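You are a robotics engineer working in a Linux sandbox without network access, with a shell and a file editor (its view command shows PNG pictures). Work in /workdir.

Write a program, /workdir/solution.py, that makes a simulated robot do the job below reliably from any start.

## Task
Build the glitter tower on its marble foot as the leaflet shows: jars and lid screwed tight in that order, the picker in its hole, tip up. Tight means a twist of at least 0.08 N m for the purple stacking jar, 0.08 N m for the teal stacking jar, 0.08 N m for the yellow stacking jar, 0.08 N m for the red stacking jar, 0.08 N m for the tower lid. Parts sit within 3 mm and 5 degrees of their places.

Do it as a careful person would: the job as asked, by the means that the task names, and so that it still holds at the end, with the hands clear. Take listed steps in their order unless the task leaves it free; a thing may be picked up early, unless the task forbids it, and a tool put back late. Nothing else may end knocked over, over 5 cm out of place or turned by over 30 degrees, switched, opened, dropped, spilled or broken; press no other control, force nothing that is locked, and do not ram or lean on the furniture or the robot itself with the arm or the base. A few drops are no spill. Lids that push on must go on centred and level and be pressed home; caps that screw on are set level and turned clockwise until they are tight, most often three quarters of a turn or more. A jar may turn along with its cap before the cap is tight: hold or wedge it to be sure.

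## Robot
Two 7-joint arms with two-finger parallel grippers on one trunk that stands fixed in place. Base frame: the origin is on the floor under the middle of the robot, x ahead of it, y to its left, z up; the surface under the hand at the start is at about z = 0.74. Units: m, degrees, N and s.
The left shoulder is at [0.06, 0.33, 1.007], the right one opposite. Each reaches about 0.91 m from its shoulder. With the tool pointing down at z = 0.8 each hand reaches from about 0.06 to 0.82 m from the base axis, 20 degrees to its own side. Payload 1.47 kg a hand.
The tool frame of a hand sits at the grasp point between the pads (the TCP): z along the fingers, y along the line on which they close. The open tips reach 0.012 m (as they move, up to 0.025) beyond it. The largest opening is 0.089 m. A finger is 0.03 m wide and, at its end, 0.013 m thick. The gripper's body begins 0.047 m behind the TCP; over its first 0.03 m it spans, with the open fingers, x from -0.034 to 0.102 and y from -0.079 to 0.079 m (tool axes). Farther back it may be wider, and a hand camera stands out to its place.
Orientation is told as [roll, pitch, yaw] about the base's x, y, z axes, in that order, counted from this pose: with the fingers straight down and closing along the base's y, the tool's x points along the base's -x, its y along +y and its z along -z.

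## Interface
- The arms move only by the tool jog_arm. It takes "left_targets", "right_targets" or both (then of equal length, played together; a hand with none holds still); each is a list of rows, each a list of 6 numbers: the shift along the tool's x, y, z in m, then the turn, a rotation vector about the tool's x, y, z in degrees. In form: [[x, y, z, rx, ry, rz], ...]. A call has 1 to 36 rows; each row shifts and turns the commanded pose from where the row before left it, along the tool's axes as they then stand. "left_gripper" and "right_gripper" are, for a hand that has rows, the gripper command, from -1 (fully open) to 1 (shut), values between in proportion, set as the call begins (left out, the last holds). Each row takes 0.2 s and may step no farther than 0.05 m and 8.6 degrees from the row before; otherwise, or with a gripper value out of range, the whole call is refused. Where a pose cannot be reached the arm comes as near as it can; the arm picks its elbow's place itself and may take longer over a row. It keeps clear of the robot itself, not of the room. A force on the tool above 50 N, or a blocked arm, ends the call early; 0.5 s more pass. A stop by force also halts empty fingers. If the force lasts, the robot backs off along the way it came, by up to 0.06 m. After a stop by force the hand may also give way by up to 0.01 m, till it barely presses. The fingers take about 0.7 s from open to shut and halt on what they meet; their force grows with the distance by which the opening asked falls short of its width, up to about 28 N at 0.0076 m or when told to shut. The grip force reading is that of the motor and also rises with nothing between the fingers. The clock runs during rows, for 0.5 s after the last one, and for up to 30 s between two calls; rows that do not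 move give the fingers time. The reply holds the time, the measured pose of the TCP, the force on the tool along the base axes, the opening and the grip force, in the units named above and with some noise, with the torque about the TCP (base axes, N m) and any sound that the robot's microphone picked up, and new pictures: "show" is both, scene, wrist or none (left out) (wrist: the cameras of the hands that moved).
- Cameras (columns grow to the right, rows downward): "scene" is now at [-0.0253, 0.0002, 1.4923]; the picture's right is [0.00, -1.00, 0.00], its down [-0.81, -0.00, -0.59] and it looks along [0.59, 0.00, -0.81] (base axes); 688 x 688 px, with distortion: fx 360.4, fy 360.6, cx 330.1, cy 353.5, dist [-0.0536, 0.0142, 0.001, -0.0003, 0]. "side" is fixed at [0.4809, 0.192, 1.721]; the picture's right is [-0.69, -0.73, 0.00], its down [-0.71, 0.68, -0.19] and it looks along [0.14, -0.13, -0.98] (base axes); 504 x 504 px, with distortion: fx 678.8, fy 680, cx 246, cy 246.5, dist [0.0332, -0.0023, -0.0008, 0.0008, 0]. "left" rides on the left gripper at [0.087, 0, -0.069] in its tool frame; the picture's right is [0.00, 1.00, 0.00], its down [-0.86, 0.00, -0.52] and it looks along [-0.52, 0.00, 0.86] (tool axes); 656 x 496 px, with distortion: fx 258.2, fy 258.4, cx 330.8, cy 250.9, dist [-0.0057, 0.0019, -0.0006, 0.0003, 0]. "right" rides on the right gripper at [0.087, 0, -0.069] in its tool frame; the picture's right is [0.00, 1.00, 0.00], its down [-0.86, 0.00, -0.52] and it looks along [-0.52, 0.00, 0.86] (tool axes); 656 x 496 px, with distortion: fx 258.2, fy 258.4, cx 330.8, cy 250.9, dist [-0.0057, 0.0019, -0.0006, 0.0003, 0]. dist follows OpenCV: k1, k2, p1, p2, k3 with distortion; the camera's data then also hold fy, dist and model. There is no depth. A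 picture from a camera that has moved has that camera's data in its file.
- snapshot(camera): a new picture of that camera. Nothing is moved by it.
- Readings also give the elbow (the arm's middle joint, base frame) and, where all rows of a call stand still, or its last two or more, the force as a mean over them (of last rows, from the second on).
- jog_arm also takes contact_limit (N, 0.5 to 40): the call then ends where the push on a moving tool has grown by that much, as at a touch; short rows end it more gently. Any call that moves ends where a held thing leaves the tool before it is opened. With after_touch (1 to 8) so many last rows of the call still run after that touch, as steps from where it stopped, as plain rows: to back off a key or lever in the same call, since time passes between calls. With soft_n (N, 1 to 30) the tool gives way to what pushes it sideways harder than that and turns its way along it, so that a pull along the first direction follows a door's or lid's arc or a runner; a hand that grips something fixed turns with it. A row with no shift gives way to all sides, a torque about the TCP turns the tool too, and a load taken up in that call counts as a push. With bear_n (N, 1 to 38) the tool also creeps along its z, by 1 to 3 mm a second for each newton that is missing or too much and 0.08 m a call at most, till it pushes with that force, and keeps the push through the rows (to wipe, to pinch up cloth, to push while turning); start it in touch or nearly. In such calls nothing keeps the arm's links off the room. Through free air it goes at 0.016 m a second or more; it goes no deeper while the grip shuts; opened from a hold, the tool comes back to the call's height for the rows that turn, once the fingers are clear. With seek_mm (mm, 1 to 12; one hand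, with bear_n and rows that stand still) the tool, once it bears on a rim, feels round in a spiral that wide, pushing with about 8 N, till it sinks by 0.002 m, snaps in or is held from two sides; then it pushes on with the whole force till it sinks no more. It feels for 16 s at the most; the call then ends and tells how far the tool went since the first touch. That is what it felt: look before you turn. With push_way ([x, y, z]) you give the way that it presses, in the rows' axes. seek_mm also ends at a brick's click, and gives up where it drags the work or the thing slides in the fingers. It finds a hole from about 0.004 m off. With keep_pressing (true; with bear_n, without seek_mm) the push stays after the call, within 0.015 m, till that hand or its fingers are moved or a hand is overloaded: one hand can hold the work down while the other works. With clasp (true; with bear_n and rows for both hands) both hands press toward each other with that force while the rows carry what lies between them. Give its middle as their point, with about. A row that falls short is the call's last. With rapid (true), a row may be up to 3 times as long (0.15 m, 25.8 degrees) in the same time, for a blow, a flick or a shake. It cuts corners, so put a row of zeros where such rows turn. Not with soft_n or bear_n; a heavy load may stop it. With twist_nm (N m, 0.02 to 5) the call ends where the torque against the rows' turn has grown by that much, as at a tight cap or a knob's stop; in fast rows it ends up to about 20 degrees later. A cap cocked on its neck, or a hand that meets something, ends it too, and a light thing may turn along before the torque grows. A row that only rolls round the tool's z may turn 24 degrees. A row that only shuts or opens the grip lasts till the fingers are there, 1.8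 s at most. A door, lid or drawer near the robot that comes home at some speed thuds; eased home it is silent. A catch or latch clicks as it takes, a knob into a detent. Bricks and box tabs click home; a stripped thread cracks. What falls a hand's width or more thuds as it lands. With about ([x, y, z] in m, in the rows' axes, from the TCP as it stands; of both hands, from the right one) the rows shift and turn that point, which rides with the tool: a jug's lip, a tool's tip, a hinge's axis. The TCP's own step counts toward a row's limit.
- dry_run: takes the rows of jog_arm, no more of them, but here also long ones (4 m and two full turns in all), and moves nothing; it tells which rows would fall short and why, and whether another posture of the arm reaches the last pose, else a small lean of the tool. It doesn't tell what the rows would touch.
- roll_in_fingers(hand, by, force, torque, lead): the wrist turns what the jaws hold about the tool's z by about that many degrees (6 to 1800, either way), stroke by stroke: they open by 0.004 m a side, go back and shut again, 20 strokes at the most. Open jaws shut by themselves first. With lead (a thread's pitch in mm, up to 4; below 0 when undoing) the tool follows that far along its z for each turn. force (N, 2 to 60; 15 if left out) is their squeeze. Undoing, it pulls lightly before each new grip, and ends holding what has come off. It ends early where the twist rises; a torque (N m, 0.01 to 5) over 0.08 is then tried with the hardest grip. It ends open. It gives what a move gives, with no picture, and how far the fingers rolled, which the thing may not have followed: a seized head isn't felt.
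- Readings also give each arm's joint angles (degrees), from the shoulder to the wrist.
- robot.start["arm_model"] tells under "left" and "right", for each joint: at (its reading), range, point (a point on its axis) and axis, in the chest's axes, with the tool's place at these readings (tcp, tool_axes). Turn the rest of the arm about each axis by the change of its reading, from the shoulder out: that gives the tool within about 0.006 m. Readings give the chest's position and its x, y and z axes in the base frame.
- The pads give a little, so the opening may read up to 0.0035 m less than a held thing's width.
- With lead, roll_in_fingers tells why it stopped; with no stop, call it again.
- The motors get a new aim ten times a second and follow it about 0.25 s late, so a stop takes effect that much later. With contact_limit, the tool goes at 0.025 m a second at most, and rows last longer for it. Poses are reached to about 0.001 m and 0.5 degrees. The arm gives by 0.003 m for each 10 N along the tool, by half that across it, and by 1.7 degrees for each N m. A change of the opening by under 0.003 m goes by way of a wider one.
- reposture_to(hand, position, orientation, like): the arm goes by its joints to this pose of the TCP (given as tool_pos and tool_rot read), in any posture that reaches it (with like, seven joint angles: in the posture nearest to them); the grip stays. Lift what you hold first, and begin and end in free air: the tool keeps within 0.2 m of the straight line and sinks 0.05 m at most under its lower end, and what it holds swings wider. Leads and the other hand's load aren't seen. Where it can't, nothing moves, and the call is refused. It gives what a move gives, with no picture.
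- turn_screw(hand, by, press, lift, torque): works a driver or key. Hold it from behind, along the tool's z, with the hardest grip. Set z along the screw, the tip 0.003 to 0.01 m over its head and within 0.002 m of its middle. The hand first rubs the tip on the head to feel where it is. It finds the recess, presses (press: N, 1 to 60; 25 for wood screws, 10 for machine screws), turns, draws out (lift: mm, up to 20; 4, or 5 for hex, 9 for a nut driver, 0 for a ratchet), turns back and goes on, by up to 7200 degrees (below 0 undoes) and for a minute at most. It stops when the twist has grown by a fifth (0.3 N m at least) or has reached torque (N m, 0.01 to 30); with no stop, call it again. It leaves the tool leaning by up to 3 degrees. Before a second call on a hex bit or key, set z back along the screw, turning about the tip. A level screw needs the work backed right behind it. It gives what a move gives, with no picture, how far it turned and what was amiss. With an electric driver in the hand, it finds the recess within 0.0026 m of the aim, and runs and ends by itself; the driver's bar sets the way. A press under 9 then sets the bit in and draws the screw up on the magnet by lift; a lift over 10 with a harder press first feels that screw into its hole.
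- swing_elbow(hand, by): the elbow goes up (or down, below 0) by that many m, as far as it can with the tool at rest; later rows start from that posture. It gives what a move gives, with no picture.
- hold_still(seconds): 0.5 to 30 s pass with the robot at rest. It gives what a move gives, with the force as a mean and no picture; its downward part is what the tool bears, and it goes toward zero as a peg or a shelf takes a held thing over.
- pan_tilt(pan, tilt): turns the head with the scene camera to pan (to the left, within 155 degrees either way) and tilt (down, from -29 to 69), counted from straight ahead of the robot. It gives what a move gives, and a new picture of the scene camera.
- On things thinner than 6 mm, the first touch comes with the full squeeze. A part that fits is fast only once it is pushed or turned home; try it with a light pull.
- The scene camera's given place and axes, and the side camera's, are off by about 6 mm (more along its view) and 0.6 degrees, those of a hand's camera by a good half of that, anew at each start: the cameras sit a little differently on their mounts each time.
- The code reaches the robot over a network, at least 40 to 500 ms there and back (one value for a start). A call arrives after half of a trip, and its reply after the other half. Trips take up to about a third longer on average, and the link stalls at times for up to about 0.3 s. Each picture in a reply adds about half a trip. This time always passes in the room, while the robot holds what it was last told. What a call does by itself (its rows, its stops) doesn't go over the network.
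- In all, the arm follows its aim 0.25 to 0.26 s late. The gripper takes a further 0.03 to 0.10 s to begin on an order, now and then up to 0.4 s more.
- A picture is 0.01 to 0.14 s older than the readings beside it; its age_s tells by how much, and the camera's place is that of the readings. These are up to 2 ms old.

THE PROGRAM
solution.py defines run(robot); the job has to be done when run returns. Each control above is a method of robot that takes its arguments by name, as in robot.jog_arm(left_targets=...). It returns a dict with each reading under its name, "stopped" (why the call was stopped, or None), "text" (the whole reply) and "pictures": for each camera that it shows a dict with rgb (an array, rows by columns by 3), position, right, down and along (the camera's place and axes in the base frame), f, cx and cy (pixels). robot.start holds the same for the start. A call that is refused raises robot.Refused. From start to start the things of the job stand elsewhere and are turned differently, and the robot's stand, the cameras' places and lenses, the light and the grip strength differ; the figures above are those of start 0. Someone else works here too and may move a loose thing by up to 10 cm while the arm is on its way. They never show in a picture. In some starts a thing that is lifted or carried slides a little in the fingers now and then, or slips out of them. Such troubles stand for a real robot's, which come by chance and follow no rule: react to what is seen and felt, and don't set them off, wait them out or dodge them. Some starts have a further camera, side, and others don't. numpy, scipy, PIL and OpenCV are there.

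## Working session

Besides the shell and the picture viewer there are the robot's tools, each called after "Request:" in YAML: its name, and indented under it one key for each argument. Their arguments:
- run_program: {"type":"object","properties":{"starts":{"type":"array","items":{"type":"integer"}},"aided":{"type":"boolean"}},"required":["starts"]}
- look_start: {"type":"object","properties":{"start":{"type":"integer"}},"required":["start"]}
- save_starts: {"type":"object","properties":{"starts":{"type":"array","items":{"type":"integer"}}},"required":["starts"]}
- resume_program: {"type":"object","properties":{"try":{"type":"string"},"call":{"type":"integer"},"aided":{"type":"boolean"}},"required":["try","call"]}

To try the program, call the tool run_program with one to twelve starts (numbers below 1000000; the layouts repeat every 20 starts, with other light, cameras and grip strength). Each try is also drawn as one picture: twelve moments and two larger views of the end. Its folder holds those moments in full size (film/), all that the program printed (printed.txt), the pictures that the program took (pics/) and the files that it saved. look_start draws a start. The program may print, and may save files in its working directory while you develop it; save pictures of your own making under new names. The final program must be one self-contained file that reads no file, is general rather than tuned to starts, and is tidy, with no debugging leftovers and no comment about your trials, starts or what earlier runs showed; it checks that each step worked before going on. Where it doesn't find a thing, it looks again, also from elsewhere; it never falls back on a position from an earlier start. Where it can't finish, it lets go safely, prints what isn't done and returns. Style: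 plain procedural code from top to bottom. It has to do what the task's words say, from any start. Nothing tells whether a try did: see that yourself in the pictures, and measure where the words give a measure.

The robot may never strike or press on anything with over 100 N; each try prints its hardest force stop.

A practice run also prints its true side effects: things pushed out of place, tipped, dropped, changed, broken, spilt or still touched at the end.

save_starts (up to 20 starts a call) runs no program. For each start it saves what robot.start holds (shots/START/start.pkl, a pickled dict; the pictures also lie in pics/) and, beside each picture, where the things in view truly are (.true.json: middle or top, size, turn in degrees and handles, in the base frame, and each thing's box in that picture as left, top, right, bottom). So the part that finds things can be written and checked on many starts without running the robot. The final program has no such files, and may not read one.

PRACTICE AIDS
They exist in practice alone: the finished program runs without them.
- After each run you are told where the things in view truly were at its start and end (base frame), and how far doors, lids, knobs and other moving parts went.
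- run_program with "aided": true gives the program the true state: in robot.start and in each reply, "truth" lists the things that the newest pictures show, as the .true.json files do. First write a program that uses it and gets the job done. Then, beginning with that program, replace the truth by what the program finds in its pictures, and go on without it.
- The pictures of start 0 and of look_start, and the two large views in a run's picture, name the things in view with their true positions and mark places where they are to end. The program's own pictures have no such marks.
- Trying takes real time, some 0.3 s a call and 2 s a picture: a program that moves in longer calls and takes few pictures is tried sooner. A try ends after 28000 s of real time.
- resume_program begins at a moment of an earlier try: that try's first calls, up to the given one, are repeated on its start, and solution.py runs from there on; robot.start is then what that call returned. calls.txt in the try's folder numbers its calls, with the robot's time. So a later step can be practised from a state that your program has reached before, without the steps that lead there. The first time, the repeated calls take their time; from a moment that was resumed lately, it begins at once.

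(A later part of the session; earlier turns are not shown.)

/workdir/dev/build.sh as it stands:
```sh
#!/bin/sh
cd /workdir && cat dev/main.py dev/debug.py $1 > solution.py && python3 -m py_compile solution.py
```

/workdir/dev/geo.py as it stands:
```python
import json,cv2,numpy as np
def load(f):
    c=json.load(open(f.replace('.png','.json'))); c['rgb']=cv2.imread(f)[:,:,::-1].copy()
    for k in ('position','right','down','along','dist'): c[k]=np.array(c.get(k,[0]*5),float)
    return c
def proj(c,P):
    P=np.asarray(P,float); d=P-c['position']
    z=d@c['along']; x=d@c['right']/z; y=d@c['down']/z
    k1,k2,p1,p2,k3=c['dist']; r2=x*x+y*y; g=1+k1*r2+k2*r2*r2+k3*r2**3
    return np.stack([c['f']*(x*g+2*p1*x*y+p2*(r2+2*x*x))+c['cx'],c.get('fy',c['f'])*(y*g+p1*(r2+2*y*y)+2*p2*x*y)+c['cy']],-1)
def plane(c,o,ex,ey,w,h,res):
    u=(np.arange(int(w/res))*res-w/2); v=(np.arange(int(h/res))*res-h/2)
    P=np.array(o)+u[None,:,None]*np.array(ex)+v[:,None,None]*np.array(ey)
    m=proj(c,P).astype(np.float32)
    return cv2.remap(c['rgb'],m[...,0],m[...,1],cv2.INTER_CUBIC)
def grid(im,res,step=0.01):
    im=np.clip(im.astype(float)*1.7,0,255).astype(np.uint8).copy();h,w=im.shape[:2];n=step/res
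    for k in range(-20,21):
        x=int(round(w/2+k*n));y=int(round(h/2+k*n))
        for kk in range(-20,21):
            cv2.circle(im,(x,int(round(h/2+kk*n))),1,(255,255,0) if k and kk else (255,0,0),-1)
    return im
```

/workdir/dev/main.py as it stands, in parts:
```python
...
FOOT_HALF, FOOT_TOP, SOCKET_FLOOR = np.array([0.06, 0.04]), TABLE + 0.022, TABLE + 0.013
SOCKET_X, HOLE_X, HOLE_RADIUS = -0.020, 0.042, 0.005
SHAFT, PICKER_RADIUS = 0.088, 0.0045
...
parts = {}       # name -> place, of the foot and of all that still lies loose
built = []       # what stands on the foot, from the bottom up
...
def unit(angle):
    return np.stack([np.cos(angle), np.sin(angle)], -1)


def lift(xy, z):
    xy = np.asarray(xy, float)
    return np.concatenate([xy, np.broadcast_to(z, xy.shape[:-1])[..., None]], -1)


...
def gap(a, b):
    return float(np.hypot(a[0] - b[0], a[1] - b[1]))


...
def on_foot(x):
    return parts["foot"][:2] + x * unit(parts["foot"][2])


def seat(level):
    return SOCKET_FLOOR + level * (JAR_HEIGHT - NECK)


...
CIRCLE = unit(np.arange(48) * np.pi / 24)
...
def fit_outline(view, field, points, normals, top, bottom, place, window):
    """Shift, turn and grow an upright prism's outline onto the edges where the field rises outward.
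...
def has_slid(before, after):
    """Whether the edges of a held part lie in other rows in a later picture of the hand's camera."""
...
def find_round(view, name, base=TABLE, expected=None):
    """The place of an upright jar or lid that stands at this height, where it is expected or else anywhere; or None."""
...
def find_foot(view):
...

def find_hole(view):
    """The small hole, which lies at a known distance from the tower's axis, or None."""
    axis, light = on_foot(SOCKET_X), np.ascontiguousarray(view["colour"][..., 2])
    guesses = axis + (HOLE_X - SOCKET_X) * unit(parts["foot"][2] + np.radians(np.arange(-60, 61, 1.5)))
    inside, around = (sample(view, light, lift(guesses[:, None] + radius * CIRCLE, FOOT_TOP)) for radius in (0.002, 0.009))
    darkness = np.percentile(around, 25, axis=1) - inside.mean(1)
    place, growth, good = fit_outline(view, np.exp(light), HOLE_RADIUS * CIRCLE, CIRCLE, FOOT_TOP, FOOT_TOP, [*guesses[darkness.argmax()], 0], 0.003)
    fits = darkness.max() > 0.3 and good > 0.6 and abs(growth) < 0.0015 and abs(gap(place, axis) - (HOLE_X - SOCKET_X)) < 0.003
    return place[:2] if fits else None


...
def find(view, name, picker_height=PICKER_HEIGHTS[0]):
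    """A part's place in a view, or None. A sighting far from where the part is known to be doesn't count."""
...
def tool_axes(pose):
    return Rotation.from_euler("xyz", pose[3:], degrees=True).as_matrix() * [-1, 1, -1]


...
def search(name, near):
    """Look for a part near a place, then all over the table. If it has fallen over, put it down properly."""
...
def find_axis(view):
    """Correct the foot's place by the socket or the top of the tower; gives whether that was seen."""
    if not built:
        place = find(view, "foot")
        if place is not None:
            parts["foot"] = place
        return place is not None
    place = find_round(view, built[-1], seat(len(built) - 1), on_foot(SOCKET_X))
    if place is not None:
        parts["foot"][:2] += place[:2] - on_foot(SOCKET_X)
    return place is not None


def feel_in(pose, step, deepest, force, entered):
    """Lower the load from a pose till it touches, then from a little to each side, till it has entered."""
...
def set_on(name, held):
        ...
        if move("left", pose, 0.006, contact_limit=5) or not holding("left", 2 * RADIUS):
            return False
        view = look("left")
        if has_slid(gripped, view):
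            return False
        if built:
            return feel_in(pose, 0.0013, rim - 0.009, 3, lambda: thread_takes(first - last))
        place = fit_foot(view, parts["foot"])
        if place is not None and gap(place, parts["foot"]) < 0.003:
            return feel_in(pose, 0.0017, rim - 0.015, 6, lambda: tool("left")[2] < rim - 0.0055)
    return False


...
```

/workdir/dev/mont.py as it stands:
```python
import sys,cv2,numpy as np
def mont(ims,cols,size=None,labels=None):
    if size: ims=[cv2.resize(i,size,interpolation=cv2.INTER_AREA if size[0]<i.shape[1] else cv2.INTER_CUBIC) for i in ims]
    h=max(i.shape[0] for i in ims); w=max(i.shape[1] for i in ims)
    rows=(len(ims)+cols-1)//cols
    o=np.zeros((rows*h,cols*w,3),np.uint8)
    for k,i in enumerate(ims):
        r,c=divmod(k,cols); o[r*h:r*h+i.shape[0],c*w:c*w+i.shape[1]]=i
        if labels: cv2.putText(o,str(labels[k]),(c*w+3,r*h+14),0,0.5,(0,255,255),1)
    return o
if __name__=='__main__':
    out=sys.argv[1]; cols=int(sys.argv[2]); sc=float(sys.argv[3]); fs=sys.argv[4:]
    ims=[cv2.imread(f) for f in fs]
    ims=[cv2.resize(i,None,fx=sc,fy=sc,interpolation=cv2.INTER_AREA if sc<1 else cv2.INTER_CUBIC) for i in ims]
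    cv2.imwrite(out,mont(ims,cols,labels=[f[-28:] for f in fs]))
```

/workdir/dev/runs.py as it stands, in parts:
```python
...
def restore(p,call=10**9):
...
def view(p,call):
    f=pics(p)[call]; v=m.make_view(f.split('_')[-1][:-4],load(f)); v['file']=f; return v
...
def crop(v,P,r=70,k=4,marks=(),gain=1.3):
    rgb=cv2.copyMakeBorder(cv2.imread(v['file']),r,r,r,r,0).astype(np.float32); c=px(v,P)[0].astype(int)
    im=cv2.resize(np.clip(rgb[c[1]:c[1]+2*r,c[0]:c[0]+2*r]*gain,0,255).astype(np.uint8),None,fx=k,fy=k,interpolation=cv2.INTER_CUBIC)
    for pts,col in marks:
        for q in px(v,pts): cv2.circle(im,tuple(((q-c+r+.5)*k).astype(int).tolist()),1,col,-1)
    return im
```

Request:
run_program:
  starts: [1004,1005,1006,1007,1008,1009,1010,1011,1012,1013,1014,1015]

```text
start 1004: the program ran to its end; ended at 633 s after 354 calls; force stops 0; side effects: none; picture: runs/032_start1004/film.png
truly, at the start (base frame, m): marble foot middle [0.734, 0.197, 0.751], turned -152.0 degrees; black stacking jar middle [0.789, 0.077, 0.756], turned -141.0 degrees; gem picker middle [0.58, -0.048, 0.758], turned -135.0 degrees; purple stacking jar middle [0.572, 0.215, 0.756], turned 116.0 degrees; teal stacking jar middle [0.597, -0.173, 0.756], turned 71.0 degrees; yellow stacking jar middle [0.67, 0.058, 0.756], turned 129.0 degrees; red stacking jar middle [0.724, -0.099, 0.756], turned 73.0 degrees; tower lid middle [0.832, 0.264, 0.747], turned -105.0 degrees; picker rest middle [0.573, -0.041, 0.749], turned -135.0 degrees
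truly, at the end (base frame, m): marble foot middle [0.698, 0.202, 0.751], turned -144.0 degrees; black stacking jar middle [0.715, 0.214, 0.769], turned -166.0 degrees; gem picker middle [0.664, 0.177, 0.802], turned -145.0 degrees; purple stacking jar middle [0.715, 0.214, 0.795], turned -94.0 degrees; teal stacking jar middle [0.715, 0.214, 0.821], turned -82.0 degrees; yellow stacking jar middle [0.715, 0.214, 0.848], turned -59.0 degrees; red stacking jar middle [0.715, 0.214, 0.874], turned -105.0 degrees; tower lid middle [0.715, 0.214, 0.891], turned 67.0 degrees
truly, parts that move: light switch rocker turns from -7 (shut) to 7 (open) degrees: 7 at the start, 7 to 7 on the way, 7 at the end
Done: the tower is screwed together and the picker stands in its hole.
cpu 1364 48 built 6

start 1005: the program ran to its end; ended at 950 s after 491 calls; force stops 0; side effects: none; picture: runs/032_start1005/film.png
truly, at the start (base frame, m): marble foot middle [0.715, 0.271, 0.751], turned -1.0 degrees; black stacking jar middle [0.689, 0.123, 0.756], turned 50.0 degrees; gem picker middle [0.475, -0.053, 0.758], turned -155.0 degrees; purple stacking jar middle [0.537, 0.011, 0.756], turned 151.0 degrees; teal stacking jar middle [0.589, 0.067, 0.756], turned -179.0 degrees; yellow stacking jar middle [0.805, 0.032, 0.756], turned 129.0 degrees; red stacking jar middle [0.598, -0.075, 0.756], turned -45.0 degrees; tower lid middle [0.853, 0.244, 0.747], turned -152.0 degrees; picker rest middle [0.471, -0.045, 0.749], turned -155.0 degrees
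truly, at the end (base frame, m): marble foot middle [0.715, 0.271, 0.751], turned -1.0 degrees; black stacking jar middle [0.696, 0.271, 0.769], turned 11.0 degrees; gem picker middle [0.757, 0.27, 0.802], turned -1.0 degrees; purple stacking jar middle [0.696, 0.271, 0.795], turned -19.0 degrees; teal stacking jar middle [0.696, 0.271, 0.821], turned -7.0 degrees; yellow stacking jar middle [0.696, 0.271, 0.848], turned -55.0 degrees; red stacking jar middle [0.696, 0.271, 0.874], turned 154.0 degrees; tower lid middle [0.696, 0.271, 0.891], turned -114.0 degrees
Done: the tower is screwed together and the picker stands in its hole.
cpu 1644 84 built 6

start 1006: the program ran to its end; ended at 594 s after 334 calls; force stops 0; side effects: none; picture: runs/032_start1006/film.png
truly, at the start (base frame, m): marble foot middle [0.632, 0.073, 0.751], turned 110.0 degrees; black stacking jar middle [0.671, -0.054, 0.756], turned -149.0 degrees; gem picker middle [0.548, -0.123, 0.758], turned -116.0 degrees; purple stacking jar middle [0.512, 0.012, 0.756], turned 101.0 degrees; teal stacking jar middle [0.442, 0.05, 0.756], turned 154.0 degrees; yellow stacking jar middle [0.818, 0.195, 0.756], turned -79.0 degrees; red stacking jar middle [0.727, 0.17, 0.756], turned -124.0 degrees; tower lid middle [0.795, 0.119, 0.747], turned -57.0 degrees; picker rest middle [0.539, -0.119, 0.749], turned -116.0 degrees; glitter tower leaflet middle [0.813, -0.138, 0.873], turned -135.0 degrees
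truly, at the end (base frame, m): marble foot middle [0.633, 0.073, 0.751], turned 110.0 degrees; black stacking jar middle [0.64, 0.054, 0.769], turned -124.0 degrees; gem picker middle [0.618, 0.112, 0.802], turned 108.0 degrees; purple stacking jar middle [0.64, 0.054, 0.795], turned -29.0 degrees; teal stacking jar middle [0.64, 0.054, 0.821], turned -49.0 degrees; yellow stacking jar middle [0.64, 0.054, 0.848], turned 54.0 degrees; red stacking jar middle [0.64, 0.054, 0.874], turned 29.0 degrees; tower lid middle [0.64, 0.054, 0.891], turned 113.0 degrees
Done: the tower is screwed together and the picker stands in its hole.
cpu 1230 45 built 6

start 1007: the program ran to its end; ended at 654 s after 382 calls; force stops 0; side effects: none; picture: runs/032_start1007/film.png
truly, at the start (base frame, m): marble foot middle [0.657, 0.129, 0.751], turned 0.0 degrees; black stacking jar middle [0.644, -0.046, 0.756], turned -151.0 degrees; gem picker middle [0.463, -0.074, 0.758], turned -126.0 degrees; purple stacking jar middle [0.67, 0.28, 0.756], turned 119.0 degrees; teal stacking jar middle [0.478, 0.12, 0.756], turned 24.0 degrees; yellow stacking jar middle [0.535, 0.214, 0.756], turned -52.0 degrees; red stacking jar middle [0.695, 0.015, 0.756], turned -129.0 degrees; tower lid middle [0.766, 0.25, 0.747], turned -7.0 degrees; picker rest middle [0.456, -0.069, 0.749], turned -126.0 degrees
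truly, at the end (base frame, m): marble foot middle [0.656, 0.13, 0.751], turned -1.0 degrees; black stacking jar middle [0.636, 0.131, 0.769], turned 99.0 degrees; gem picker middle [0.698, 0.129, 0.802], turned -1.0 degrees; purple stacking jar middle [0.636, 0.131, 0.795], turned -148.0 degrees; teal stacking jar middle [0.636, 0.131, 0.821], turned 146.0 degrees; yellow stacking jar middle [0.636, 0.131, 0.848], turned 98.0 degrees; red stacking jar middle [0.636, 0.131, 0.874], turned 30.0 degrees; tower lid middle [0.636, 0.131, 0.891], turned 130.0 degrees
Done: the tower is screwed together and the picker stands in its hole.
cpu 1340 45 built 6

start 1008: the program ran to its end; ended at 622 s after 382 calls; force stops 0; side effects: none; picture: runs/032_start1008/film.png
truly, at the start (base frame, m): marble foot middle [0.523, 0.085, 0.751], turned 128.0 degrees; black stacking jar middle [0.657, 0.19, 0.756], turned 51.0 degrees; gem picker middle [0.504, -0.094, 0.758], turned -152.0 degrees; purple stacking jar middle [0.675, 0.106, 0.756], turned -46.0 degrees; teal stacking jar middle [0.419, -0.132, 0.756], turned -177.0 degrees; yellow stacking jar middle [0.706, 0.28, 0.756], turned -146.0 degrees; red stacking jar middle [0.758, 0.172, 0.756], turned -114.0 degrees; tower lid middle [0.649, 0.015, 0.747], turned -124.0 degrees; picker rest middle [0.5, -0.086, 0.749], turned -152.0 degrees
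truly, at the end (base frame, m): marble foot middle [0.524, 0.086, 0.751], turned 128.0 degrees; black stacking jar middle [0.537, 0.07, 0.769], turned 112.0 degrees; gem picker middle [0.497, 0.119, 0.802], turned 119.0 degrees; purple stacking jar middle [0.537, 0.07, 0.795], turned -169.0 degrees; teal stacking jar middle [0.537, 0.07, 0.821], turned 4.0 degrees; yellow stacking jar middle [0.537, 0.07, 0.848], turned -136.0 degrees; red stacking jar middle [0.537, 0.07, 0.874], turned 111.0 degrees; tower lid middle [0.537, 0.07, 0.891], turned 53.0 degrees
Done: the tower is screwed together and the picker stands in its hole.
cpu 1337 43 built 6

start 1009: the program ran to its end; ended at 574 s after 350 calls; force stops 0; side effects: none; picture: runs/032_start1009/film.png
truly, at the start (base frame, m): marble foot middle [0.59, 0.069, 0.751], turned -20.0 degrees; black stacking jar middle [0.709, -0.04, 0.756], turned -50.0 degrees; gem picker middle [0.538, -0.083, 0.758], turned -96.0 degrees; purple stacking jar middle [0.411, 0.01, 0.756], turned 176.0 degrees; teal stacking jar middle [0.664, 0.165, 0.756], turned -61.0 degrees; yellow stacking jar middle [0.695, -0.144, 0.756], turned -25.0 degrees; red stacking jar middle [0.736, 0.116, 0.756], turned -26.0 degrees; tower lid middle [0.782, 0.006, 0.747], turned 22.0 degrees; picker rest middle [0.528, -0.082, 0.749], turned -96.0 degrees
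truly, at the end (base frame, m): marble foot middle [0.591, 0.068, 0.751], turned -19.0 degrees; black stacking jar middle [0.573, 0.074, 0.769], turned -93.0 degrees; gem picker middle [0.631, 0.054, 0.802], turned -20.0 degrees; purple stacking jar middle [0.573, 0.074, 0.795], turned -16.0 degrees; teal stacking jar middle [0.573, 0.074, 0.821], turned -55.0 degrees; yellow stacking jar middle [0.573, 0.074, 0.848], turned 149.0 degrees; red stacking jar middle [0.573, 0.074, 0.874], turned 133.0 degrees; tower lid middle [0.573, 0.074, 0.891], turned 177.0 degrees
truly, parts that move: light switch rocker turns from -7 (shut) to 7 (open) degrees: 7 at the start, 7 to 7 on the way, 7 at the end
Done: the tower is screwed together and the picker stands in its hole.
cpu 1286 47 built 6

start 1010: the program ran to its end; ended at 600 s after 304 calls; force stops 0; side effects: none; picture: runs/032_start1010/film.png
truly, at the start (base frame, m): marble foot middle [0.683, 0.142, 0.751], turned -57.0 degrees; black stacking jar middle [0.505, 0.151, 0.756], turned 120.0 degrees; gem picker middle [0.581, 0.028, 0.758], turned -168.0 degrees; purple stacking jar middle [0.819, 0.264, 0.756], turned -176.0 degrees; teal stacking jar middle [0.761, 0.21, 0.756], turned 67.0 degrees; yellow stacking jar middle [0.704, 0.397, 0.756], turned -49.0 degrees; red stacking jar middle [0.62, 0.29, 0.756], turned 111.0 degrees; tower lid middle [0.716, 0.273, 0.747], turned -138.0 degrees; picker rest middle [0.579, 0.037, 0.749], turned -168.0 degrees; glitter tower leaflet middle [0.853, -0.085, 0.873], turned -132.0 degrees
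truly, at the end (base frame, m): marble foot middle [0.684, 0.142, 0.751], turned -57.0 degrees; black stacking jar middle [0.674, 0.158, 0.769], turned -75.0 degrees; gem picker middle [0.707, 0.106, 0.802], turned -57.0 degrees; purple stacking jar middle [0.674, 0.158, 0.795], turned -169.0 degrees; teal stacking jar middle [0.674, 0.158, 0.821], turned 170.0 degrees; yellow stacking jar middle [0.674, 0.158, 0.848], turned -75.0 degrees; red stacking jar middle [0.674, 0.158, 0.874], turned -91.0 degrees; tower lid middle [0.674, 0.158, 0.891], turned 27.0 degrees
Done: the tower is screwed together and the picker stands in its hole.
cpu 1252 34 built 6

start 1011: the program ran to its end; ended at 524 s after 312 calls; force stops 0; side effects: none; picture: runs/032_start1011/film.png
truly, at the start (base frame, m): marble foot middle [0.667, 0.06, 0.751], turned -5.0 degrees; black stacking jar middle [0.541, 0.131, 0.756], turned -50.0 degrees; gem picker middle [0.563, -0.095, 0.758], turned -138.0 degrees; purple stacking jar middle [0.565, 0.237, 0.756], turned -140.0 degrees; teal stacking jar middle [0.432, 0.014, 0.756], turned 136.0 degrees; yellow stacking jar middle [0.616, -0.044, 0.756], turned -31.0 degrees; red stacking jar middle [0.485, 0.179, 0.756], turned -8.0 degrees; tower lid middle [0.68, 0.252, 0.747], turned 87.0 degrees; picker rest middle [0.557, -0.088, 0.749], turned -138.0 degrees; glitter tower leaflet middle [0.819, -0.113, 0.873], turned -134.0 degrees
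truly, at the end (base frame, m): marble foot middle [0.65, 0.067, 0.751], turned -7.0 degrees; black stacking jar middle [0.63, 0.069, 0.769], turned -86.0 degrees; gem picker middle [0.692, 0.062, 0.802], turned -7.0 degrees; purple stacking jar middle [0.63, 0.069, 0.795], turned 127.0 degrees; teal stacking jar middle [0.63, 0.069, 0.821], turned -54.0 degrees; yellow stacking jar middle [0.63, 0.069, 0.848], turned -173.0 degrees; red stacking jar middle [0.63, 0.069, 0.874], turned 147.0 degrees; tower lid middle [0.63, 0.069, 0.891], turned -114.0 degrees
Done: the tower is screwed together and the picker stands in its hole.
cpu 1192 35 built 6

start 1012: the program ran to its end; ended at 563 s after 337 calls; force stops 0; side effects: none; picture: runs/032_start1012/film.png
truly, at the start (base frame, m): marble foot middle [0.659, 0.269, 0.751], turned 163.0 degrees; black stacking jar middle [0.708, 0.114, 0.756], turned 130.0 degrees; gem picker middle [0.595, -0.075, 0.758], turned -135.0 degrees; purple stacking jar middle [0.769, 0.018, 0.756], turned -25.0 degrees; teal stacking jar middle [0.579, -0.177, 0.756], turned 86.0 degrees; yellow stacking jar middle [0.562, 0.197, 0.756], turned 62.0 degrees; red stacking jar middle [0.502, 0.055, 0.756], turned 31.0 degrees; tower lid middle [0.87, 0.19, 0.747], turned -30.0 degrees; picker rest middle [0.588, -0.068, 0.749], turned -135.0 degrees
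truly, at the end (base frame, m): marble foot middle [0.659, 0.27, 0.751], turned 163.0 degrees; black stacking jar middle [0.678, 0.264, 0.769], turned 112.0 degrees; gem picker middle [0.618, 0.283, 0.802], turned 140.0 degrees; purple stacking jar middle [0.678, 0.264, 0.795], turned 143.0 degrees; teal stacking jar middle [0.678, 0.264, 0.821], turned -77.0 degrees; yellow stacking jar middle [0.678, 0.264, 0.848], turned -120.0 degrees; red stacking jar middle [0.678, 0.264, 0.874], turned -133.0 degrees; tower lid middle [0.678, 0.264, 0.891], turned 154.0 degrees
Done: the tower is screwed together and the picker stands in its hole.
cpu 1211 41 built 6

start 1013: the program ran to its end; ended at 652 s after 319 calls; force stops 0; side effects: none; picture: runs/032_start1013/film.png
truly, at the start (base frame, m): marble foot middle [0.533, 0.099, 0.751], turned -25.0 degrees; black stacking jar middle [0.67, 0.352, 0.756], turned -94.0 degrees; gem picker middle [0.452, -0.04, 0.758], turned -148.0 degrees; purple stacking jar middle [0.753, 0.264, 0.756], turned 4.0 degrees; teal stacking jar middle [0.659, 0.05, 0.756], turned -153.0 degrees; yellow stacking jar middle [0.696, -0.01, 0.756], turned 101.0 degrees; red stacking jar middle [0.656, 0.207, 0.756], turned -123.0 degrees; tower lid middle [0.894, 0.247, 0.747], turned 84.0 degrees; picker rest middle [0.447, -0.032, 0.749], turned -148.0 degrees; glitter tower leaflet middle [0.822, -0.121, 0.873], turned -130.0 degrees
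truly, at the end (base frame, m): marble foot middle [0.534, 0.098, 0.751], turned -25.0 degrees; black stacking jar middle [0.516, 0.106, 0.769], turned -155.0 degrees; gem picker middle [0.572, 0.081, 0.802], turned -25.0 degrees; purple stacking jar middle [0.516, 0.106, 0.795], turned 130.0 degrees; teal stacking jar middle [0.516, 0.106, 0.821], turned 0.0 degrees; yellow stacking jar middle [0.516, 0.106, 0.848], turned -86.0 degrees; red stacking jar middle [0.516, 0.106, 0.874], turned 29.0 degrees; tower lid middle [0.516, 0.106, 0.891], turned -117.0 degrees
Done: the tower is screwed together and the picker stands in its hole.
cpu 1294 38 built 6

start 1014: the program ran to its end; ended at 647 s after 310 calls; force stops 0; side effects: none; picture: runs/032_start1014/film.png
truly, at the start (base frame, m): marble foot middle [0.578, 0.118, 0.751], turned -47.0 degrees; black stacking jar middle [0.649, -0.09, 0.756], turned -53.0 degrees; gem picker middle [0.491, -0.106, 0.758], turned -170.0 degrees; purple stacking jar middle [0.709, 0.13, 0.756], turned 20.0 degrees; teal stacking jar middle [0.477, 0.098, 0.756], turned -151.0 degrees; yellow stacking jar middle [0.667, 0.026, 0.756], turned -27.0 degrees; red stacking jar middle [0.773, 0.216, 0.756], turned 123.0 degrees; tower lid middle [0.686, 0.229, 0.747], turned -117.0 degrees; picker rest middle [0.489, -0.097, 0.749], turned -170.0 degrees
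truly, at the end (base frame, m): marble foot middle [0.579, 0.117, 0.751], turned -48.0 degrees; black stacking jar middle [0.566, 0.133, 0.769], turned -68.0 degrees; gem picker middle [0.608, 0.086, 0.802], turned -46.0 degrees; purple stacking jar middle [0.566, 0.133, 0.795], turned -179.0 degrees; teal stacking jar middle [0.566, 0.133, 0.821], turned 46.0 degrees; yellow stacking jar middle [0.566, 0.133, 0.848], turned 142.0 degrees; red stacking jar middle [0.566, 0.133, 0.874], turned -80.0 degrees; tower lid middle [0.566, 0.133, 0.891], turned 51.0 degrees
Done: the tower is screwed together and the picker stands in its hole.
cpu 1277 37 built 6

start 1015: the program ran to its end; ended at 623 s after 382 calls; force stops 0; side effects: none; picture: runs/032_start1015/film.png
truly, at the start (base frame, m): marble foot middle [0.673, 0.186, 0.751], turned -120.0 degrees; black stacking jar middle [0.673, -0.072, 0.756], turned -55.0 degrees; gem picker middle [0.512, 0.046, 0.758], turned -107.0 degrees; purple stacking jar middle [0.761, 0.064, 0.756], turned -109.0 degrees; teal stacking jar middle [0.597, 0.248, 0.756], turned 40.0 degrees; yellow stacking jar middle [0.719, 0.335, 0.756], turned -153.0 degrees; red stacking jar middle [0.505, -0.139, 0.756], turned 99.0 degrees; tower lid middle [0.875, 0.198, 0.747], turned -92.0 degrees; picker rest middle [0.503, 0.049, 0.749], turned -107.0 degrees
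truly, at the end (base frame, m): marble foot middle [0.674, 0.186, 0.751], turned -120.0 degrees; black stacking jar middle [0.685, 0.203, 0.769], turned -36.0 degrees; gem picker middle [0.653, 0.15, 0.802], turned -120.0 degrees; purple stacking jar middle [0.685, 0.203, 0.795], turned 55.0 degrees; teal stacking jar middle [0.685, 0.203, 0.821], turned -177.0 degrees; yellow stacking jar middle [0.685, 0.203, 0.848], turned -6.0 degrees; red stacking jar middle [0.685, 0.203, 0.874], turned -60.0 degrees; tower lid middle [0.685, 0.203, 0.891], turned 40.0 degrees
truly, parts that move: light switch rocker turns from -7 (shut) to 7 (open) degrees: 7 at the start, 7 to 7 on the way, 7 at the end
Done: the tower is screwed together and the picker stands in its hole.
cpu 1380 51 built 6
```

```bash
cd /workdir; python3 dev/summ.py 032
```

```text
032_start1004 pur:5/21N tea:6/21N yel:5/20N red:9/21N lid:8/15N | bring_near:black put_aside:black bring_near:teal put_aside:teal bring_near:red put_aside:red bring_near:lid put_aside:lid
032_start1005 pur:9/20N tea:7/20N yel:7/21N red:6/20N lid:7/17N | bring_near:yellow put_aside:yellow bring_near:lid put_aside:lid SLIP@None search:lid tumble:lid tumble:lid tumble:lid put_aside:black search:foot put_aside:black search:foot put_aside:black search:black search:foot
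032_start1006 pur:12/20N tea:6/20N yel:6/21N red:8/20N lid:6/15N | bring_near:black put_aside:black bring_near:yellow put_aside:yellow bring_near:lid put_aside:lid
032_start1007 pur:5/23N tea:9/20N yel:6/20N red:8/21N lid:33/15N | put_aside:black search:foot SLID@black put_aside:black search:foot
032_start1008 pur:6/22N tea:9/20N yel:127/22N red:7/20N lid:8/16N | search:black bring_near:red put_aside:red nothread@teal SLID@red put_aside:red SLID@red put_aside:red SLID@red put_aside:red
032_start1009 pur:8/22N tea:147/20N yel:4/20N red:8/20N lid:6/15N | bring_near:black put_aside:black bring_near:yellow put_aside:yellow bring_near:lid put_aside:lid SLID@black put_aside:black search:foot
032_start1010 pur:10/21N tea:7/20N yel:8/20N red:7/20N lid:9/15N | bring_near:purple put_aside:purple nothread@red
032_start1011 pur:5/21N tea:6/20N yel:7/20N red:7/20N lid:8/16N | search:purple
032_start1012 pur:8/20N tea:5/21N yel:9/21N red:5/20N lid:4/15N | bring_near:purple put_aside:purple bring_near:teal put_aside:teal bring_near:lid put_aside:lid
032_start1013 pur:8/20N tea:5/20N yel:5/20N red:8/20N lid:6/16N | bring_near:yellow put_aside:yellow bring_near:lid put_aside:lid
032_start1014 pur:6/21N tea:5/20N yel:6/21N red:11/21N lid:7/15N | bring_near:black put_aside:black bring_near:red put_aside:red
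032_start1015 pur:4/22N tea:11/22N yel:6/21N red:8/21N lid:7/15N | bring_near:black put_aside:black bring_near:purple put_aside:purple bring_near:lid put_aside:lid SLID@black put_aside:black search:foot SLID@yellow put_aside:yellow
```

```bash
cd /workdir; for r in 1005 1007; do echo == $r; sed -n '/> add_level black/,/> add_level purple/p' runs/032_start$r/trace.txt | sed -n '/> set_on/,/< set_on/p' | grep "> set_on\|< set_on\|= \|!!\|> feel" | sed 's/ T\[[^]]*\]//; s/ q\[[^]]*\]//' | cut -c1-170 | head -40; done; grep "has_slid.*True" runs/032_start100[7-9]/trace.txt runs/032_start1015/trace.txt
```

```text
== 1005
 325.5 #143   > set_on black [-0.0004 -0.0000 0.0345]
 325.5 #144   < set_on False
 366.3 #168   > set_on black [0.0006 0.0000 0.0351]
 370.9 #173     = has_slid {..} {..} -> False
 370.9 #173     = fit_foot {..} [0.7200 0.2720 0.0000] 0.0090 -> [0.7165 0.2712 -0.0229]
 370.9 #173     = find_axis {..} -> True
 374.2 #175     = has_slid {..} {..} -> False
 374.2 #175     = fit_foot {..} [0.7165 0.2712 -0.0229] -> [0.7126 0.2713 -0.0226]
 374.2 #175   < set_on False
 415.4 #199   > set_on black [-0.0003 -0.0000 0.0346]
 420.1 #204     = has_slid {..} {..} -> False
 420.1 #204     = fit_foot {..} [0.7160 0.2720 0.0000] 0.0090 -> [0.7171 0.2710 -0.0242]
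 420.1 #204     = find_axis {..} -> True
 420.1 #205     jog_ l n8 [0.6971,0.2712,0.8036] r[0.1,0.2,174.7] F[-1.6,-0.7,3.2] w0.0328 g26.7 {'contact_limit': 5} !! stopped in row 8 (left hand): the force on the to
 423.9 #205   < set_on False
 476.4 #237   > set_on black [-0.0004 -0.0000 0.0354]
 481.8 #242     = has_slid {..} {..} -> False
 481.8 #242     = fit_foot {..} [0.7160 0.2720 0.0000] 0.0090 -> [0.7159 0.2713 -0.0229]
 481.8 #242     = find_axis {..} -> True
 486.2 #244     = has_slid {..} {..} -> False
 486.2 #244     = fit_foot {..} [0.7159 0.2713 -0.0229] -> [0.7141 0.2714 -0.0224]
 486.2 #244     > feel_in [0.6964 0.2717 0.8024 0.0000 0.0000 175] 0.0017 0.7824 6 <function set_on.<locals>.<lambda> at 0x7fef779ebc40>
 486.2 #245       jog_ l n17 [0.6961,0.2718,0.7957] r[0.0,0.0,174.7] F[0.0,0.4,-0.4] w0.0396 g27.4 {'contact_limit': 6} !! stopped in row 10 (left hand): the force on the
 491.4 #248       jog_ l n17 [0.6979,0.2711,0.7975] r[-0.1,0.1,174.7] F[-0.7,0.0,0.0] w0.0396 g27.1 {'contact_limit': 6} !! stopped in row 8 (left hand): the force on the
 495.7 #251       jog_ l n17 [0.6954,0.2717,0.7887] r[0.0,0.1,174.7] F[0.3,0.1,0.9] w0.0396 g26.7 {'contact_limit': 6} !! stopped in row 15 (left hand): the force on the 
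 499.5 #251   < set_on True
== 1007
  73.8 #37   > set_on black [0.0014 0.0000 0.0359]
  78.7 #42     = has_slid {..} {..} -> False
  78.7 #42     = fit_foot {..} [0.6600 0.1280 0.0000] 0.0090 -> [0.6581 0.1292 -0.0031]
  78.7 #42     = find_axis {..} -> True
  81.8 #44     = has_slid {..} {..} -> False
  81.8 #44     = fit_foot {..} [0.6581 0.1292 -0.0031] -> [0.6582 0.1291 0.0002]
  81.8 #44     > feel_in [0.6368 0.1297 0.8029 0.0000 0.0000 161] 0.0017 0.7829 6 <function set_on.<locals>.<lambda> at 0x7f0157249bc0>
  83.0 #46       jog_ l n17 [0.6373,0.1301,0.7956] r[-0.1,0.0,160.7] F[-0.4,0.5,-0.2] w0.0397 g22.3 {'contact_limit': 6} !! stopped in row 11 (left hand): the force on th
  87.6 #49       jog_ l n17 [0.638,0.1289,0.7957] r[-0.1,0.0,160.7] F[-0.7,0.4,-0.3] w0.0392 g21.8 {'contact_limit': 6} !! stopped in row 11 (left hand): the force on the
  92.3 #52       jog_ l n17 [0.6359,0.1296,0.7958] r[-0.1,0.2,160.7] F[3.2,-2.4,0.0] w0.0392 g21.7 {'contact_limit': 6} !! stopped in row 10 (left hand): the force on the
  96.9 #55       jog_ l n17 [0.6362,0.1285,0.7957] r[-0.1,-0.1,161.2] F[-0.1,0.4,2.2] w0.0392 g21.9 {'contact_limit': 6} !! stopped in row 11 (left hand): the force on th
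 101.7 #58       jog_ l n17 [0.6365,0.1301,0.7957] r[0.1,0.0,161.1] F[0.8,-1.3,0.7] w0.0392 g21.8 {'contact_limit': 6} !! stopped in row 11 (left hand): the force on the 
 106.4 #61       jog_ l n17 [0.6402,0.1284,0.7971] r[-0.1,-0.1,160.7] F[0.0,-0.4,-0.2] w0.0392 g22.8 {'contact_limit': 6} !! stopped in row 9 (left hand): the force on th
 110.7 #64       jog_ l n17 [0.6351,0.1299,0.7961] r[0.0,0.2,160.7] F[2.7,-2.0,0.5] w0.0392 g22.4 {'contact_limit': 6} !! stopped in row 12 (left hand): the force on the 
 114.6 #65   < set_on False
 154.9 #91   > set_on black [-0.0012 0.0000 0.0327]
 158.9 #96     = has_slid {..} {..} -> True
 158.9 #96   < set_on False
 199.0 #121   > set_on black [0.0001 0.0000 0.0355]
 204.6 #126     = has_slid {..} {..} -> False
 204.6 #126     = fit_foot {..} [0.6560 0.1280 0.0000] 0.0090 -> [0.6563 0.1303 -0.0162]
 204.6 #126     = find_axis {..} -> True
 207.9 #128     = has_slid {..} {..} -> False
 207.9 #128     = fit_foot {..} [0.6563 0.1303 -0.0162] -> [0.6556 0.1302 -0.0153]
 207.9 #128     > feel_in [0.6362 0.1307 0.8025 0.0000 0.0000 161] 0.0017 0.7825 6 <function set_on.<locals>.<lambda> at 0x7f016cc83c40>
 207.9 #129       jog_ l n17 [0.6352,0.1303,0.7949] r[0.0,0.0,160.5] F[-0.9,-0.3,-0.1] w0.0395 g23.1 {'contact_limit': 6} !! stopped in row 9 (left hand): the force on th
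 212.5 #132       jog_ l n17 [0.6382,0.1304,0.7974] r[0.0,0.3,160.6] F[0.0,0.2,0.6] w0.0395 g23.0 {'contact_limit': 6} !! stopped in row 10 (left hand): the force on the 
 217.1 #135       jog_ l n17 [0.6354,0.1307,0.7886] r[-0.1,-0.2,160.5] F[-0.5,0.1,0.6] w0.0395 g22.8 {'contact_limit': 6} !! stopped in row 15 (left hand): the force on t
 220.8 #135   < set_on True
runs/032_start1007/trace.txt: 158.9 #96     = has_slid {..} {..} -> True
runs/032_start1008/trace.txt: 369.1 #226     = has_slid {..} {..} -> True
runs/032_start1008/trace.txt: 390.3 #243     = has_slid {..} {..} -> True
runs/032_start1008/trace.txt: 412.8 #260     = has_slid {..} {..} -> True
runs/032_start1009/trace.txt: 141.5 #84     = has_slid {..} {..} -> True
runs/032_start1015/trace.txt: 143.7 #84     = has_slid {..} {..} -> True
runs/032_start1015/trace.txt: 350.2 #221     = has_slid {..} {..} -> True
```

```bash
cd /workdir; cat > dev/t41.py <<'EOF'
import re,glob,numpy as np
rows=[]
for f in sorted(glob.glob('runs/02[4-9]*/trace.txt')+glob.glob('runs/03*/trace.txt')):
    t=open(f).read()
    for blk in re.findall(r'> set_on black(.*?)< set_on (\w+)',t,re.S):
        b,res=blk
        fi=re.search(r'> feel_in \[(\S+) (\S+) \S+ \S+ \S+ (\S+)\]',b); ff=re.findall(r'fit_foot .* -> \[(\S+) (\S+) (\S+)\]',b)
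        if not fi or not ff: continue
        n=len(re.findall(r"'contact_limit': 6",b))
        L=__import__('pickle').load(open('dev/layouts.pkl','rb')); s=int(re.search(r'start(\d+)',f).group(1))%20
        rel=(float(fi.group(3))-L[s]['marble foot']['yaw']+180)%360-180
        rows.append((round(rel),s,n,res))
from collections import defaultdict
D=defaultdict(list)
for rel,s,n,res in rows: D[s].append((rel,n if res=='True' else 'X'))
for s in sorted(D,key=lambda s:abs(D[s][0][0])): print(s,D[s][0][0],[x[1] for x in D[s]])
EOF
python3 dev/t41.py
```

```text
16 6 [1, 1, 1]
12 11 [3, 1, 1, 2]
3 20 [3, 1, 3, 7]
8 23 [1, 1, 1]
4 -38 [1, 1, 1, 1]
17 39 [3, 2, 1]
2 -41 [1, 3, 3]
0 43 [3, 1, 1, 1, 1, 3]
6 44 [3, 1, 1, 3, 1]
15 -71 [3, 3, 1, 3]
1 -90 [1, 1, 1, 1]
18 -107 [1, 1, 1, 1]
10 -139 [3, 3, 1, 1]
14 -155 [3, 1, 1, 1]
11 160 [3, 3, 3, 3]
7 161 [3, 3, 7, 3, 'X', 3]
19 -167 [1, 1]
9 174 [3, 1, 1, 1]
5 176 [1, 3, 1, 3]
13 179 [1, 1, 1, 1]
```

```bash
cd /workdir/dev; cat > t42.py <<'EOF'
from runs import *
L=pickle.load(open('layouts.pkl','rb')); ims=[]; A=[]
for R in sorted(glob.glob('/workdir/runs/029_*')+glob.glob('/workdir/runs/03[12]_*')):
    r=R.split('/')[-1]; s=int(r.split('start')[1]); t=L[s%20]['marble foot']; true=np.array([*t['centre'][:2],np.radians(t['yaw'])])
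    tr=open(R+'/trace.txt').read()
    b=re.search(r'> set_on black(.*?)> feel_in \[(\S+) (\S+) \S+ \S+ \S+ (\S+)\]',tr,re.S)
    c=int(re.findall(r'#(\d+) += find_axis',b.group(1))[-1]); yaw=float(b.group(4))
    restore(r,c); m.built.clear(); v=view(r,c); m.parts['foot']=true
    p=m.find_foot(v)
    if p is None or m.gap(p,true)>0.005: continue
    ts=true[:2]+m.SOCKET_X*m.unit(true[2]); so=p[:2]+m.SOCKET_X*m.unit(p[2])
    light=np.exp(v['colour'][...,2])
    q,g,good=m.fit_outline(v,light,0.021*m.CIRCLE,m.CIRCLE,m.FOOT_TOP,m.FOOT_TOP,[*so,0],0.004)
    X=m.tool_axes([0,0,0,0,0,yaw])[:2,:2]
    n=len(re.findall(r"'contact_limit': 6",re.search(r'> feel_in(.*?)< feel_in',tr,re.S).group(1)))
    A.append([*((so-ts)@X*1000),*((q[:2]-ts)@X*1000),g*1000,good,n]); print(r,np.round(A[-1],2))
    ims.append(crop(v,m.lift(so,m.FOOT_TOP),50,2,[(m.lift(q[:2]+(0.021+g)*m.CIRCLE[::2],m.FOOT_TOP),(0,0,255))]))
A=np.array(A); print(A.mean(0).round(2),A.std(0).round(2))
while len(ims)%8: ims.append(ims[0]*0)
cv2.imwrite('/workdir/v/a.png',np.vstack([np.hstack(ims[i:i+8]) for i in range(0,len(ims),8)]))
EOF
python3 t42.py
```

```text
029_start40 [ 1.04  0.52  1.12  0.37 -0.51  0.73  1.  ]
029_start41 [-0.61 -0.12 -0.9  -0.63 -0.05  0.71  1.  ]
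029_start42 [ 1.08 -0.08  1.41 -0.11 -0.49  0.77  3.  ]
029_start43 [ 1.07  0.62  1.02  0.74 -0.6   0.73  3.  ]
029_start45 [ 0.08  0.4  -0.05  0.25 -0.46  0.62  1.  ]
029_start46 [ 0.13  0.79  0.18 -0.27 -0.53  0.71  3.  ]
029_start47 [ 0.57 -0.6  -0.26 -0.28 -0.53  0.77  3.  ]
029_start48 [ 0.71  0.37  0.64  0.33 -0.38  0.71  1.  ]
029_start49 [ 0.41  0.04  0.38  0.14 -0.59  0.9   1.  ]
029_start50 [ 0.61 -0.01  0.97  0.01 -0.55  0.73  1.  ]
031_start52 [-1.18 -0.37 -0.08 -0.19 -0.47  0.65  1.  ]
031_start53 [ 1.23 -0.08  1.47  0.06 -0.62  0.62  1.  ]
031_start54 [ 0.75  0.52  1.37  0.28 -0.4   0.71  1.  ]
031_start55 [ 0.5  -0.13  1.04  0.   -0.55  0.69  1.  ]
031_start56 [-2.68 -0.75 -0.09 -0.56 -0.47  0.71  1.  ]
031_start57 [-0.08 -0.73  0.51 -0.2  -0.36  0.65  1.  ]
031_start58 [-0.06  0.17  0.29  0.48 -0.46  0.75  1.  ]
031_start59 [ 0.12 -0.06  1.02  0.15 -0.57  0.71  1.  ]
031_start60 [ 1.48  0.51  1.54  0.13 -0.57  0.81  3.  ]
031_start61 [-0.2   0.21  0.11  0.1  -0.44  0.67  1.  ]
031_start62 [ 1.74 -0.31  1.2   0.23 -0.62  0.65  3.  ]
031_start63 [ 2.43  1.02  0.61  0.52 -0.43  0.65  7.  ]
032_start1005 [ 0.97  0.49  0.08  0.44 -0.26  0.58  3.  ]
032_start1006 [ 0.66  0.77  0.7   0.23 -0.57  0.73  1.  ]
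032_start1007 [ 1.   -0.62  0.42 -0.47 -0.55  0.71  7.  ]
032_start1008 [ 0.19  0.13  1.07  0.62 -0.62  0.69  1.  ]
032_start1009 [-0.04  0.42  0.82  0.34 -0.6   0.77  1.  ]
032_start1010 [ 0.95  0.35  0.85  0.23 -0.36  0.62  1.  ]
032_start1012 [-2.7  -1.31  0.2  -0.78 -0.37  0.65  2.  ]
032_start1013 [-0.33 -0.12  1.46 -0.11 -0.53  0.77  1.  ]
032_start1014 [ 0.55  0.69  1.09  0.28 -0.33  0.65  1.  ]
032_start1015 [ 2.65  0.03  1.54 -0.11 -0.46  0.62  3.  ]
[ 0.41  0.09  0.68  0.07 -0.48  0.7   1.91] [1.12 0.51 0.6  0.36 0.12 0.06 1.57]
```

View /workdir/v/a.png

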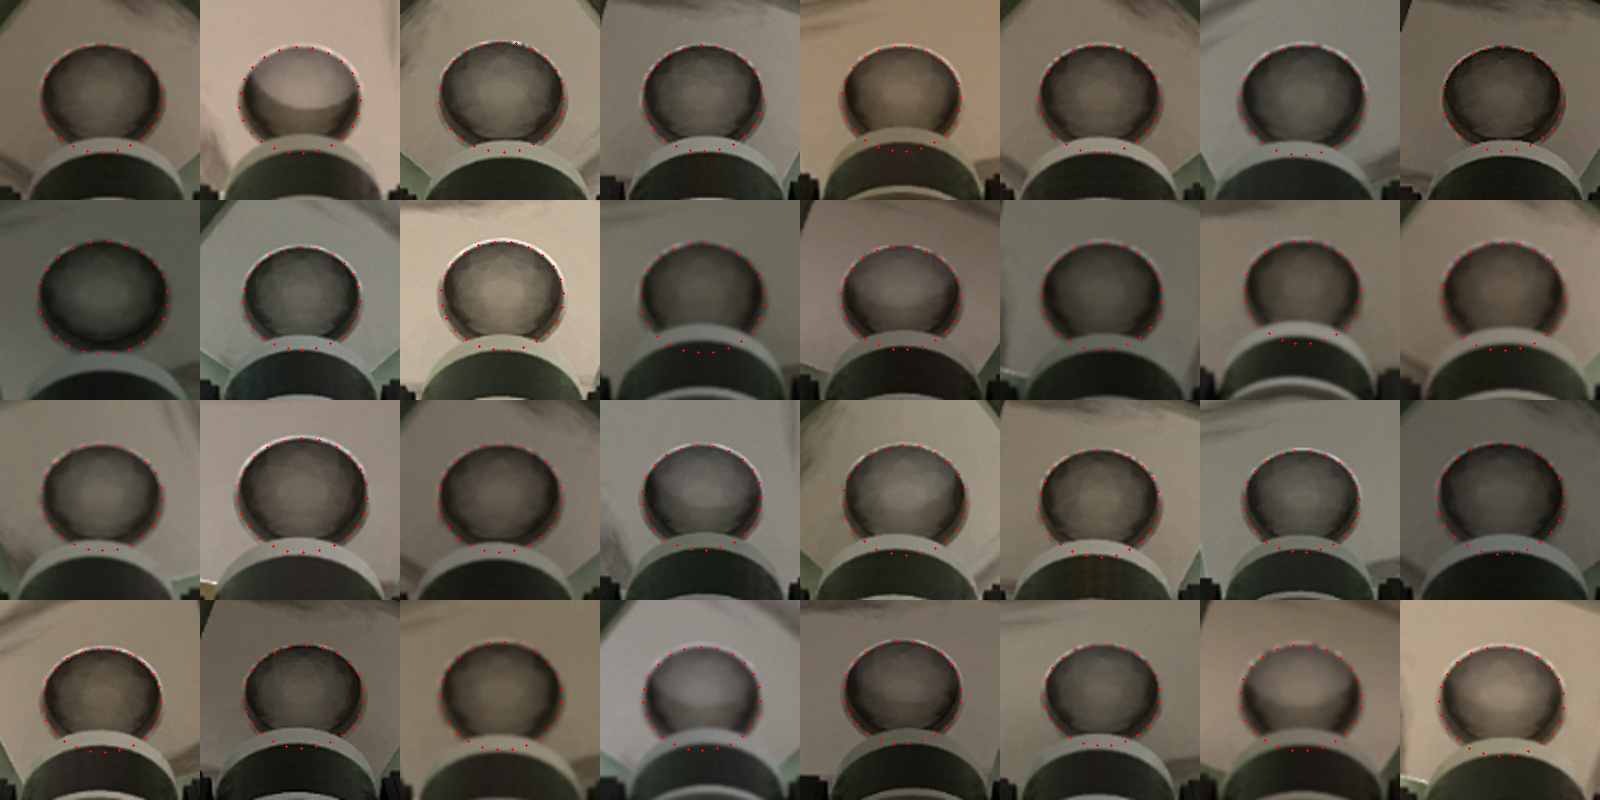

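```bash
cd /workdir; python3 - <<'EOF'
p='dev/main.py'; s=open(p).read()
def rep(a,b,n=1):
    global s
    assert s.count(a)==n, (s.count(a), a)
    s=s.replace(a,b)
rep("SOCKET_X, HOLE_X, HOLE_RADIUS = -0.020, 0.042, 0.005","SOCKET_X, SOCKET_RADIUS, HOLE_X, HOLE_RADIUS = -0.020, 0.0205, 0.042, 0.005")
rep('''def find_hole(view):''','''def find_socket(view):
    """The socket's middle, from the lower edge of its bevel if that shows, else from the foot's place."""
    z, guess = FOOT_TOP - 0.0015, on_foot(SOCKET_X)
    place, growth, good = fit_outline(view, np.exp(view["colour"][..., 2]), SOCKET_RADIUS * CIRCLE, CIRCLE, z, z, [*guess, 0], 0.004)
    return place[:2] if good > 0.45 and abs(growth) < 0.001 else guess


def find_hole(view):''')
rep('''    if not built:
        place = find(view, "foot")
        if place is not None:
            parts["foot"] = place
        return place is not None
    place = find_round(view, built[-1], seat(len(built) - 1), on_foot(SOCKET_X))
    if place is not None:
        parts["foot"][:2] += place[:2] - on_foot(SOCKET_X)
    return place is not None
''','''    place = find_round(view, built[-1], seat(len(built) - 1), on_foot(SOCKET_X)) if built else find(view, "foot")
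    if place is None:
        return False
    if not built:
        parts["foot"] = place
        place = find_socket(view)
    parts["foot"][:2] += place[:2] - on_foot(SOCKET_X)
    return True
''')
rep('''gap(place, parts["foot"]) < 0.003:
            return feel_in(pose, 0.0017''','''gap(place, parts["foot"]) < 0.006:
            return feel_in(pose, 0.0017''')
open(p,'w').write(s)
EOF
cd dev; cat > t43.py <<'EOF'
from runs import *
ims=[]
for R in sorted(glob.glob('/workdir/runs/029_*')+glob.glob('/workdir/runs/03[12]_*')):
    r=R.split('/')[-1]; tr=open(R+'/trace.txt').read()
    for blk in re.finditer(r'#(\d+) +> set_on (\w+)(.*?)< set_on',tr,re.S):
        h=re.search(r'#(\d+) += has_slid.*True',blk.group(3))
        if not h: continue
        c0,c1=int(blk.group(1))+1,int(h.group(1)); restore(r,c0); a,b=view(r,c0),view(r,c1)
        column, first, last = round(a["cx"]), round(a["cy"] + 0.07 * a["fy"]), round(a["cy"] + 0.44 * a["fy"])
        strips = (v["colour"][:, column - 17:column + 18].mean(1) * np.float32([3, 1.5, 0.7]) for v in (a, b))
        old, new = (np.sqrt(np.linalg.norm(np.gradient(s, axis=0), axis=1)) for s in strips)
        match = cv2.matchTemplate(new[first - 25:last + 25], old[first:last], cv2.TM_CCOEFF_NORMED).ravel()
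        A,B=(cv2.imread(v['file'])[first-25:last+25,column-60:column+60] for v in (a,b))
        im=np.clip(np.hstack([A[:,:60],B[:,60:]])*1.4,0,255).astype(np.uint8); im=cv2.resize(cv2.resize(im,(120,160)),None,fx=2,fy=2)
        cv2.putText(im,'%s %d %.2f/%.2f'%(r[9:],match.argmax()-25,match.max(),match[23:28].max()),(2,14),0,0.5,(0,255,255)); ims.append(im)
while len(ims)%6: ims.append(ims[0]*0)
cv2.imwrite('/workdir/v/a.png',np.vstack([np.hstack(ims[i:i+6]) for i in range(0,len(ims),6)]))
EOF
python3 t43.py
```

```text
(no output)
```

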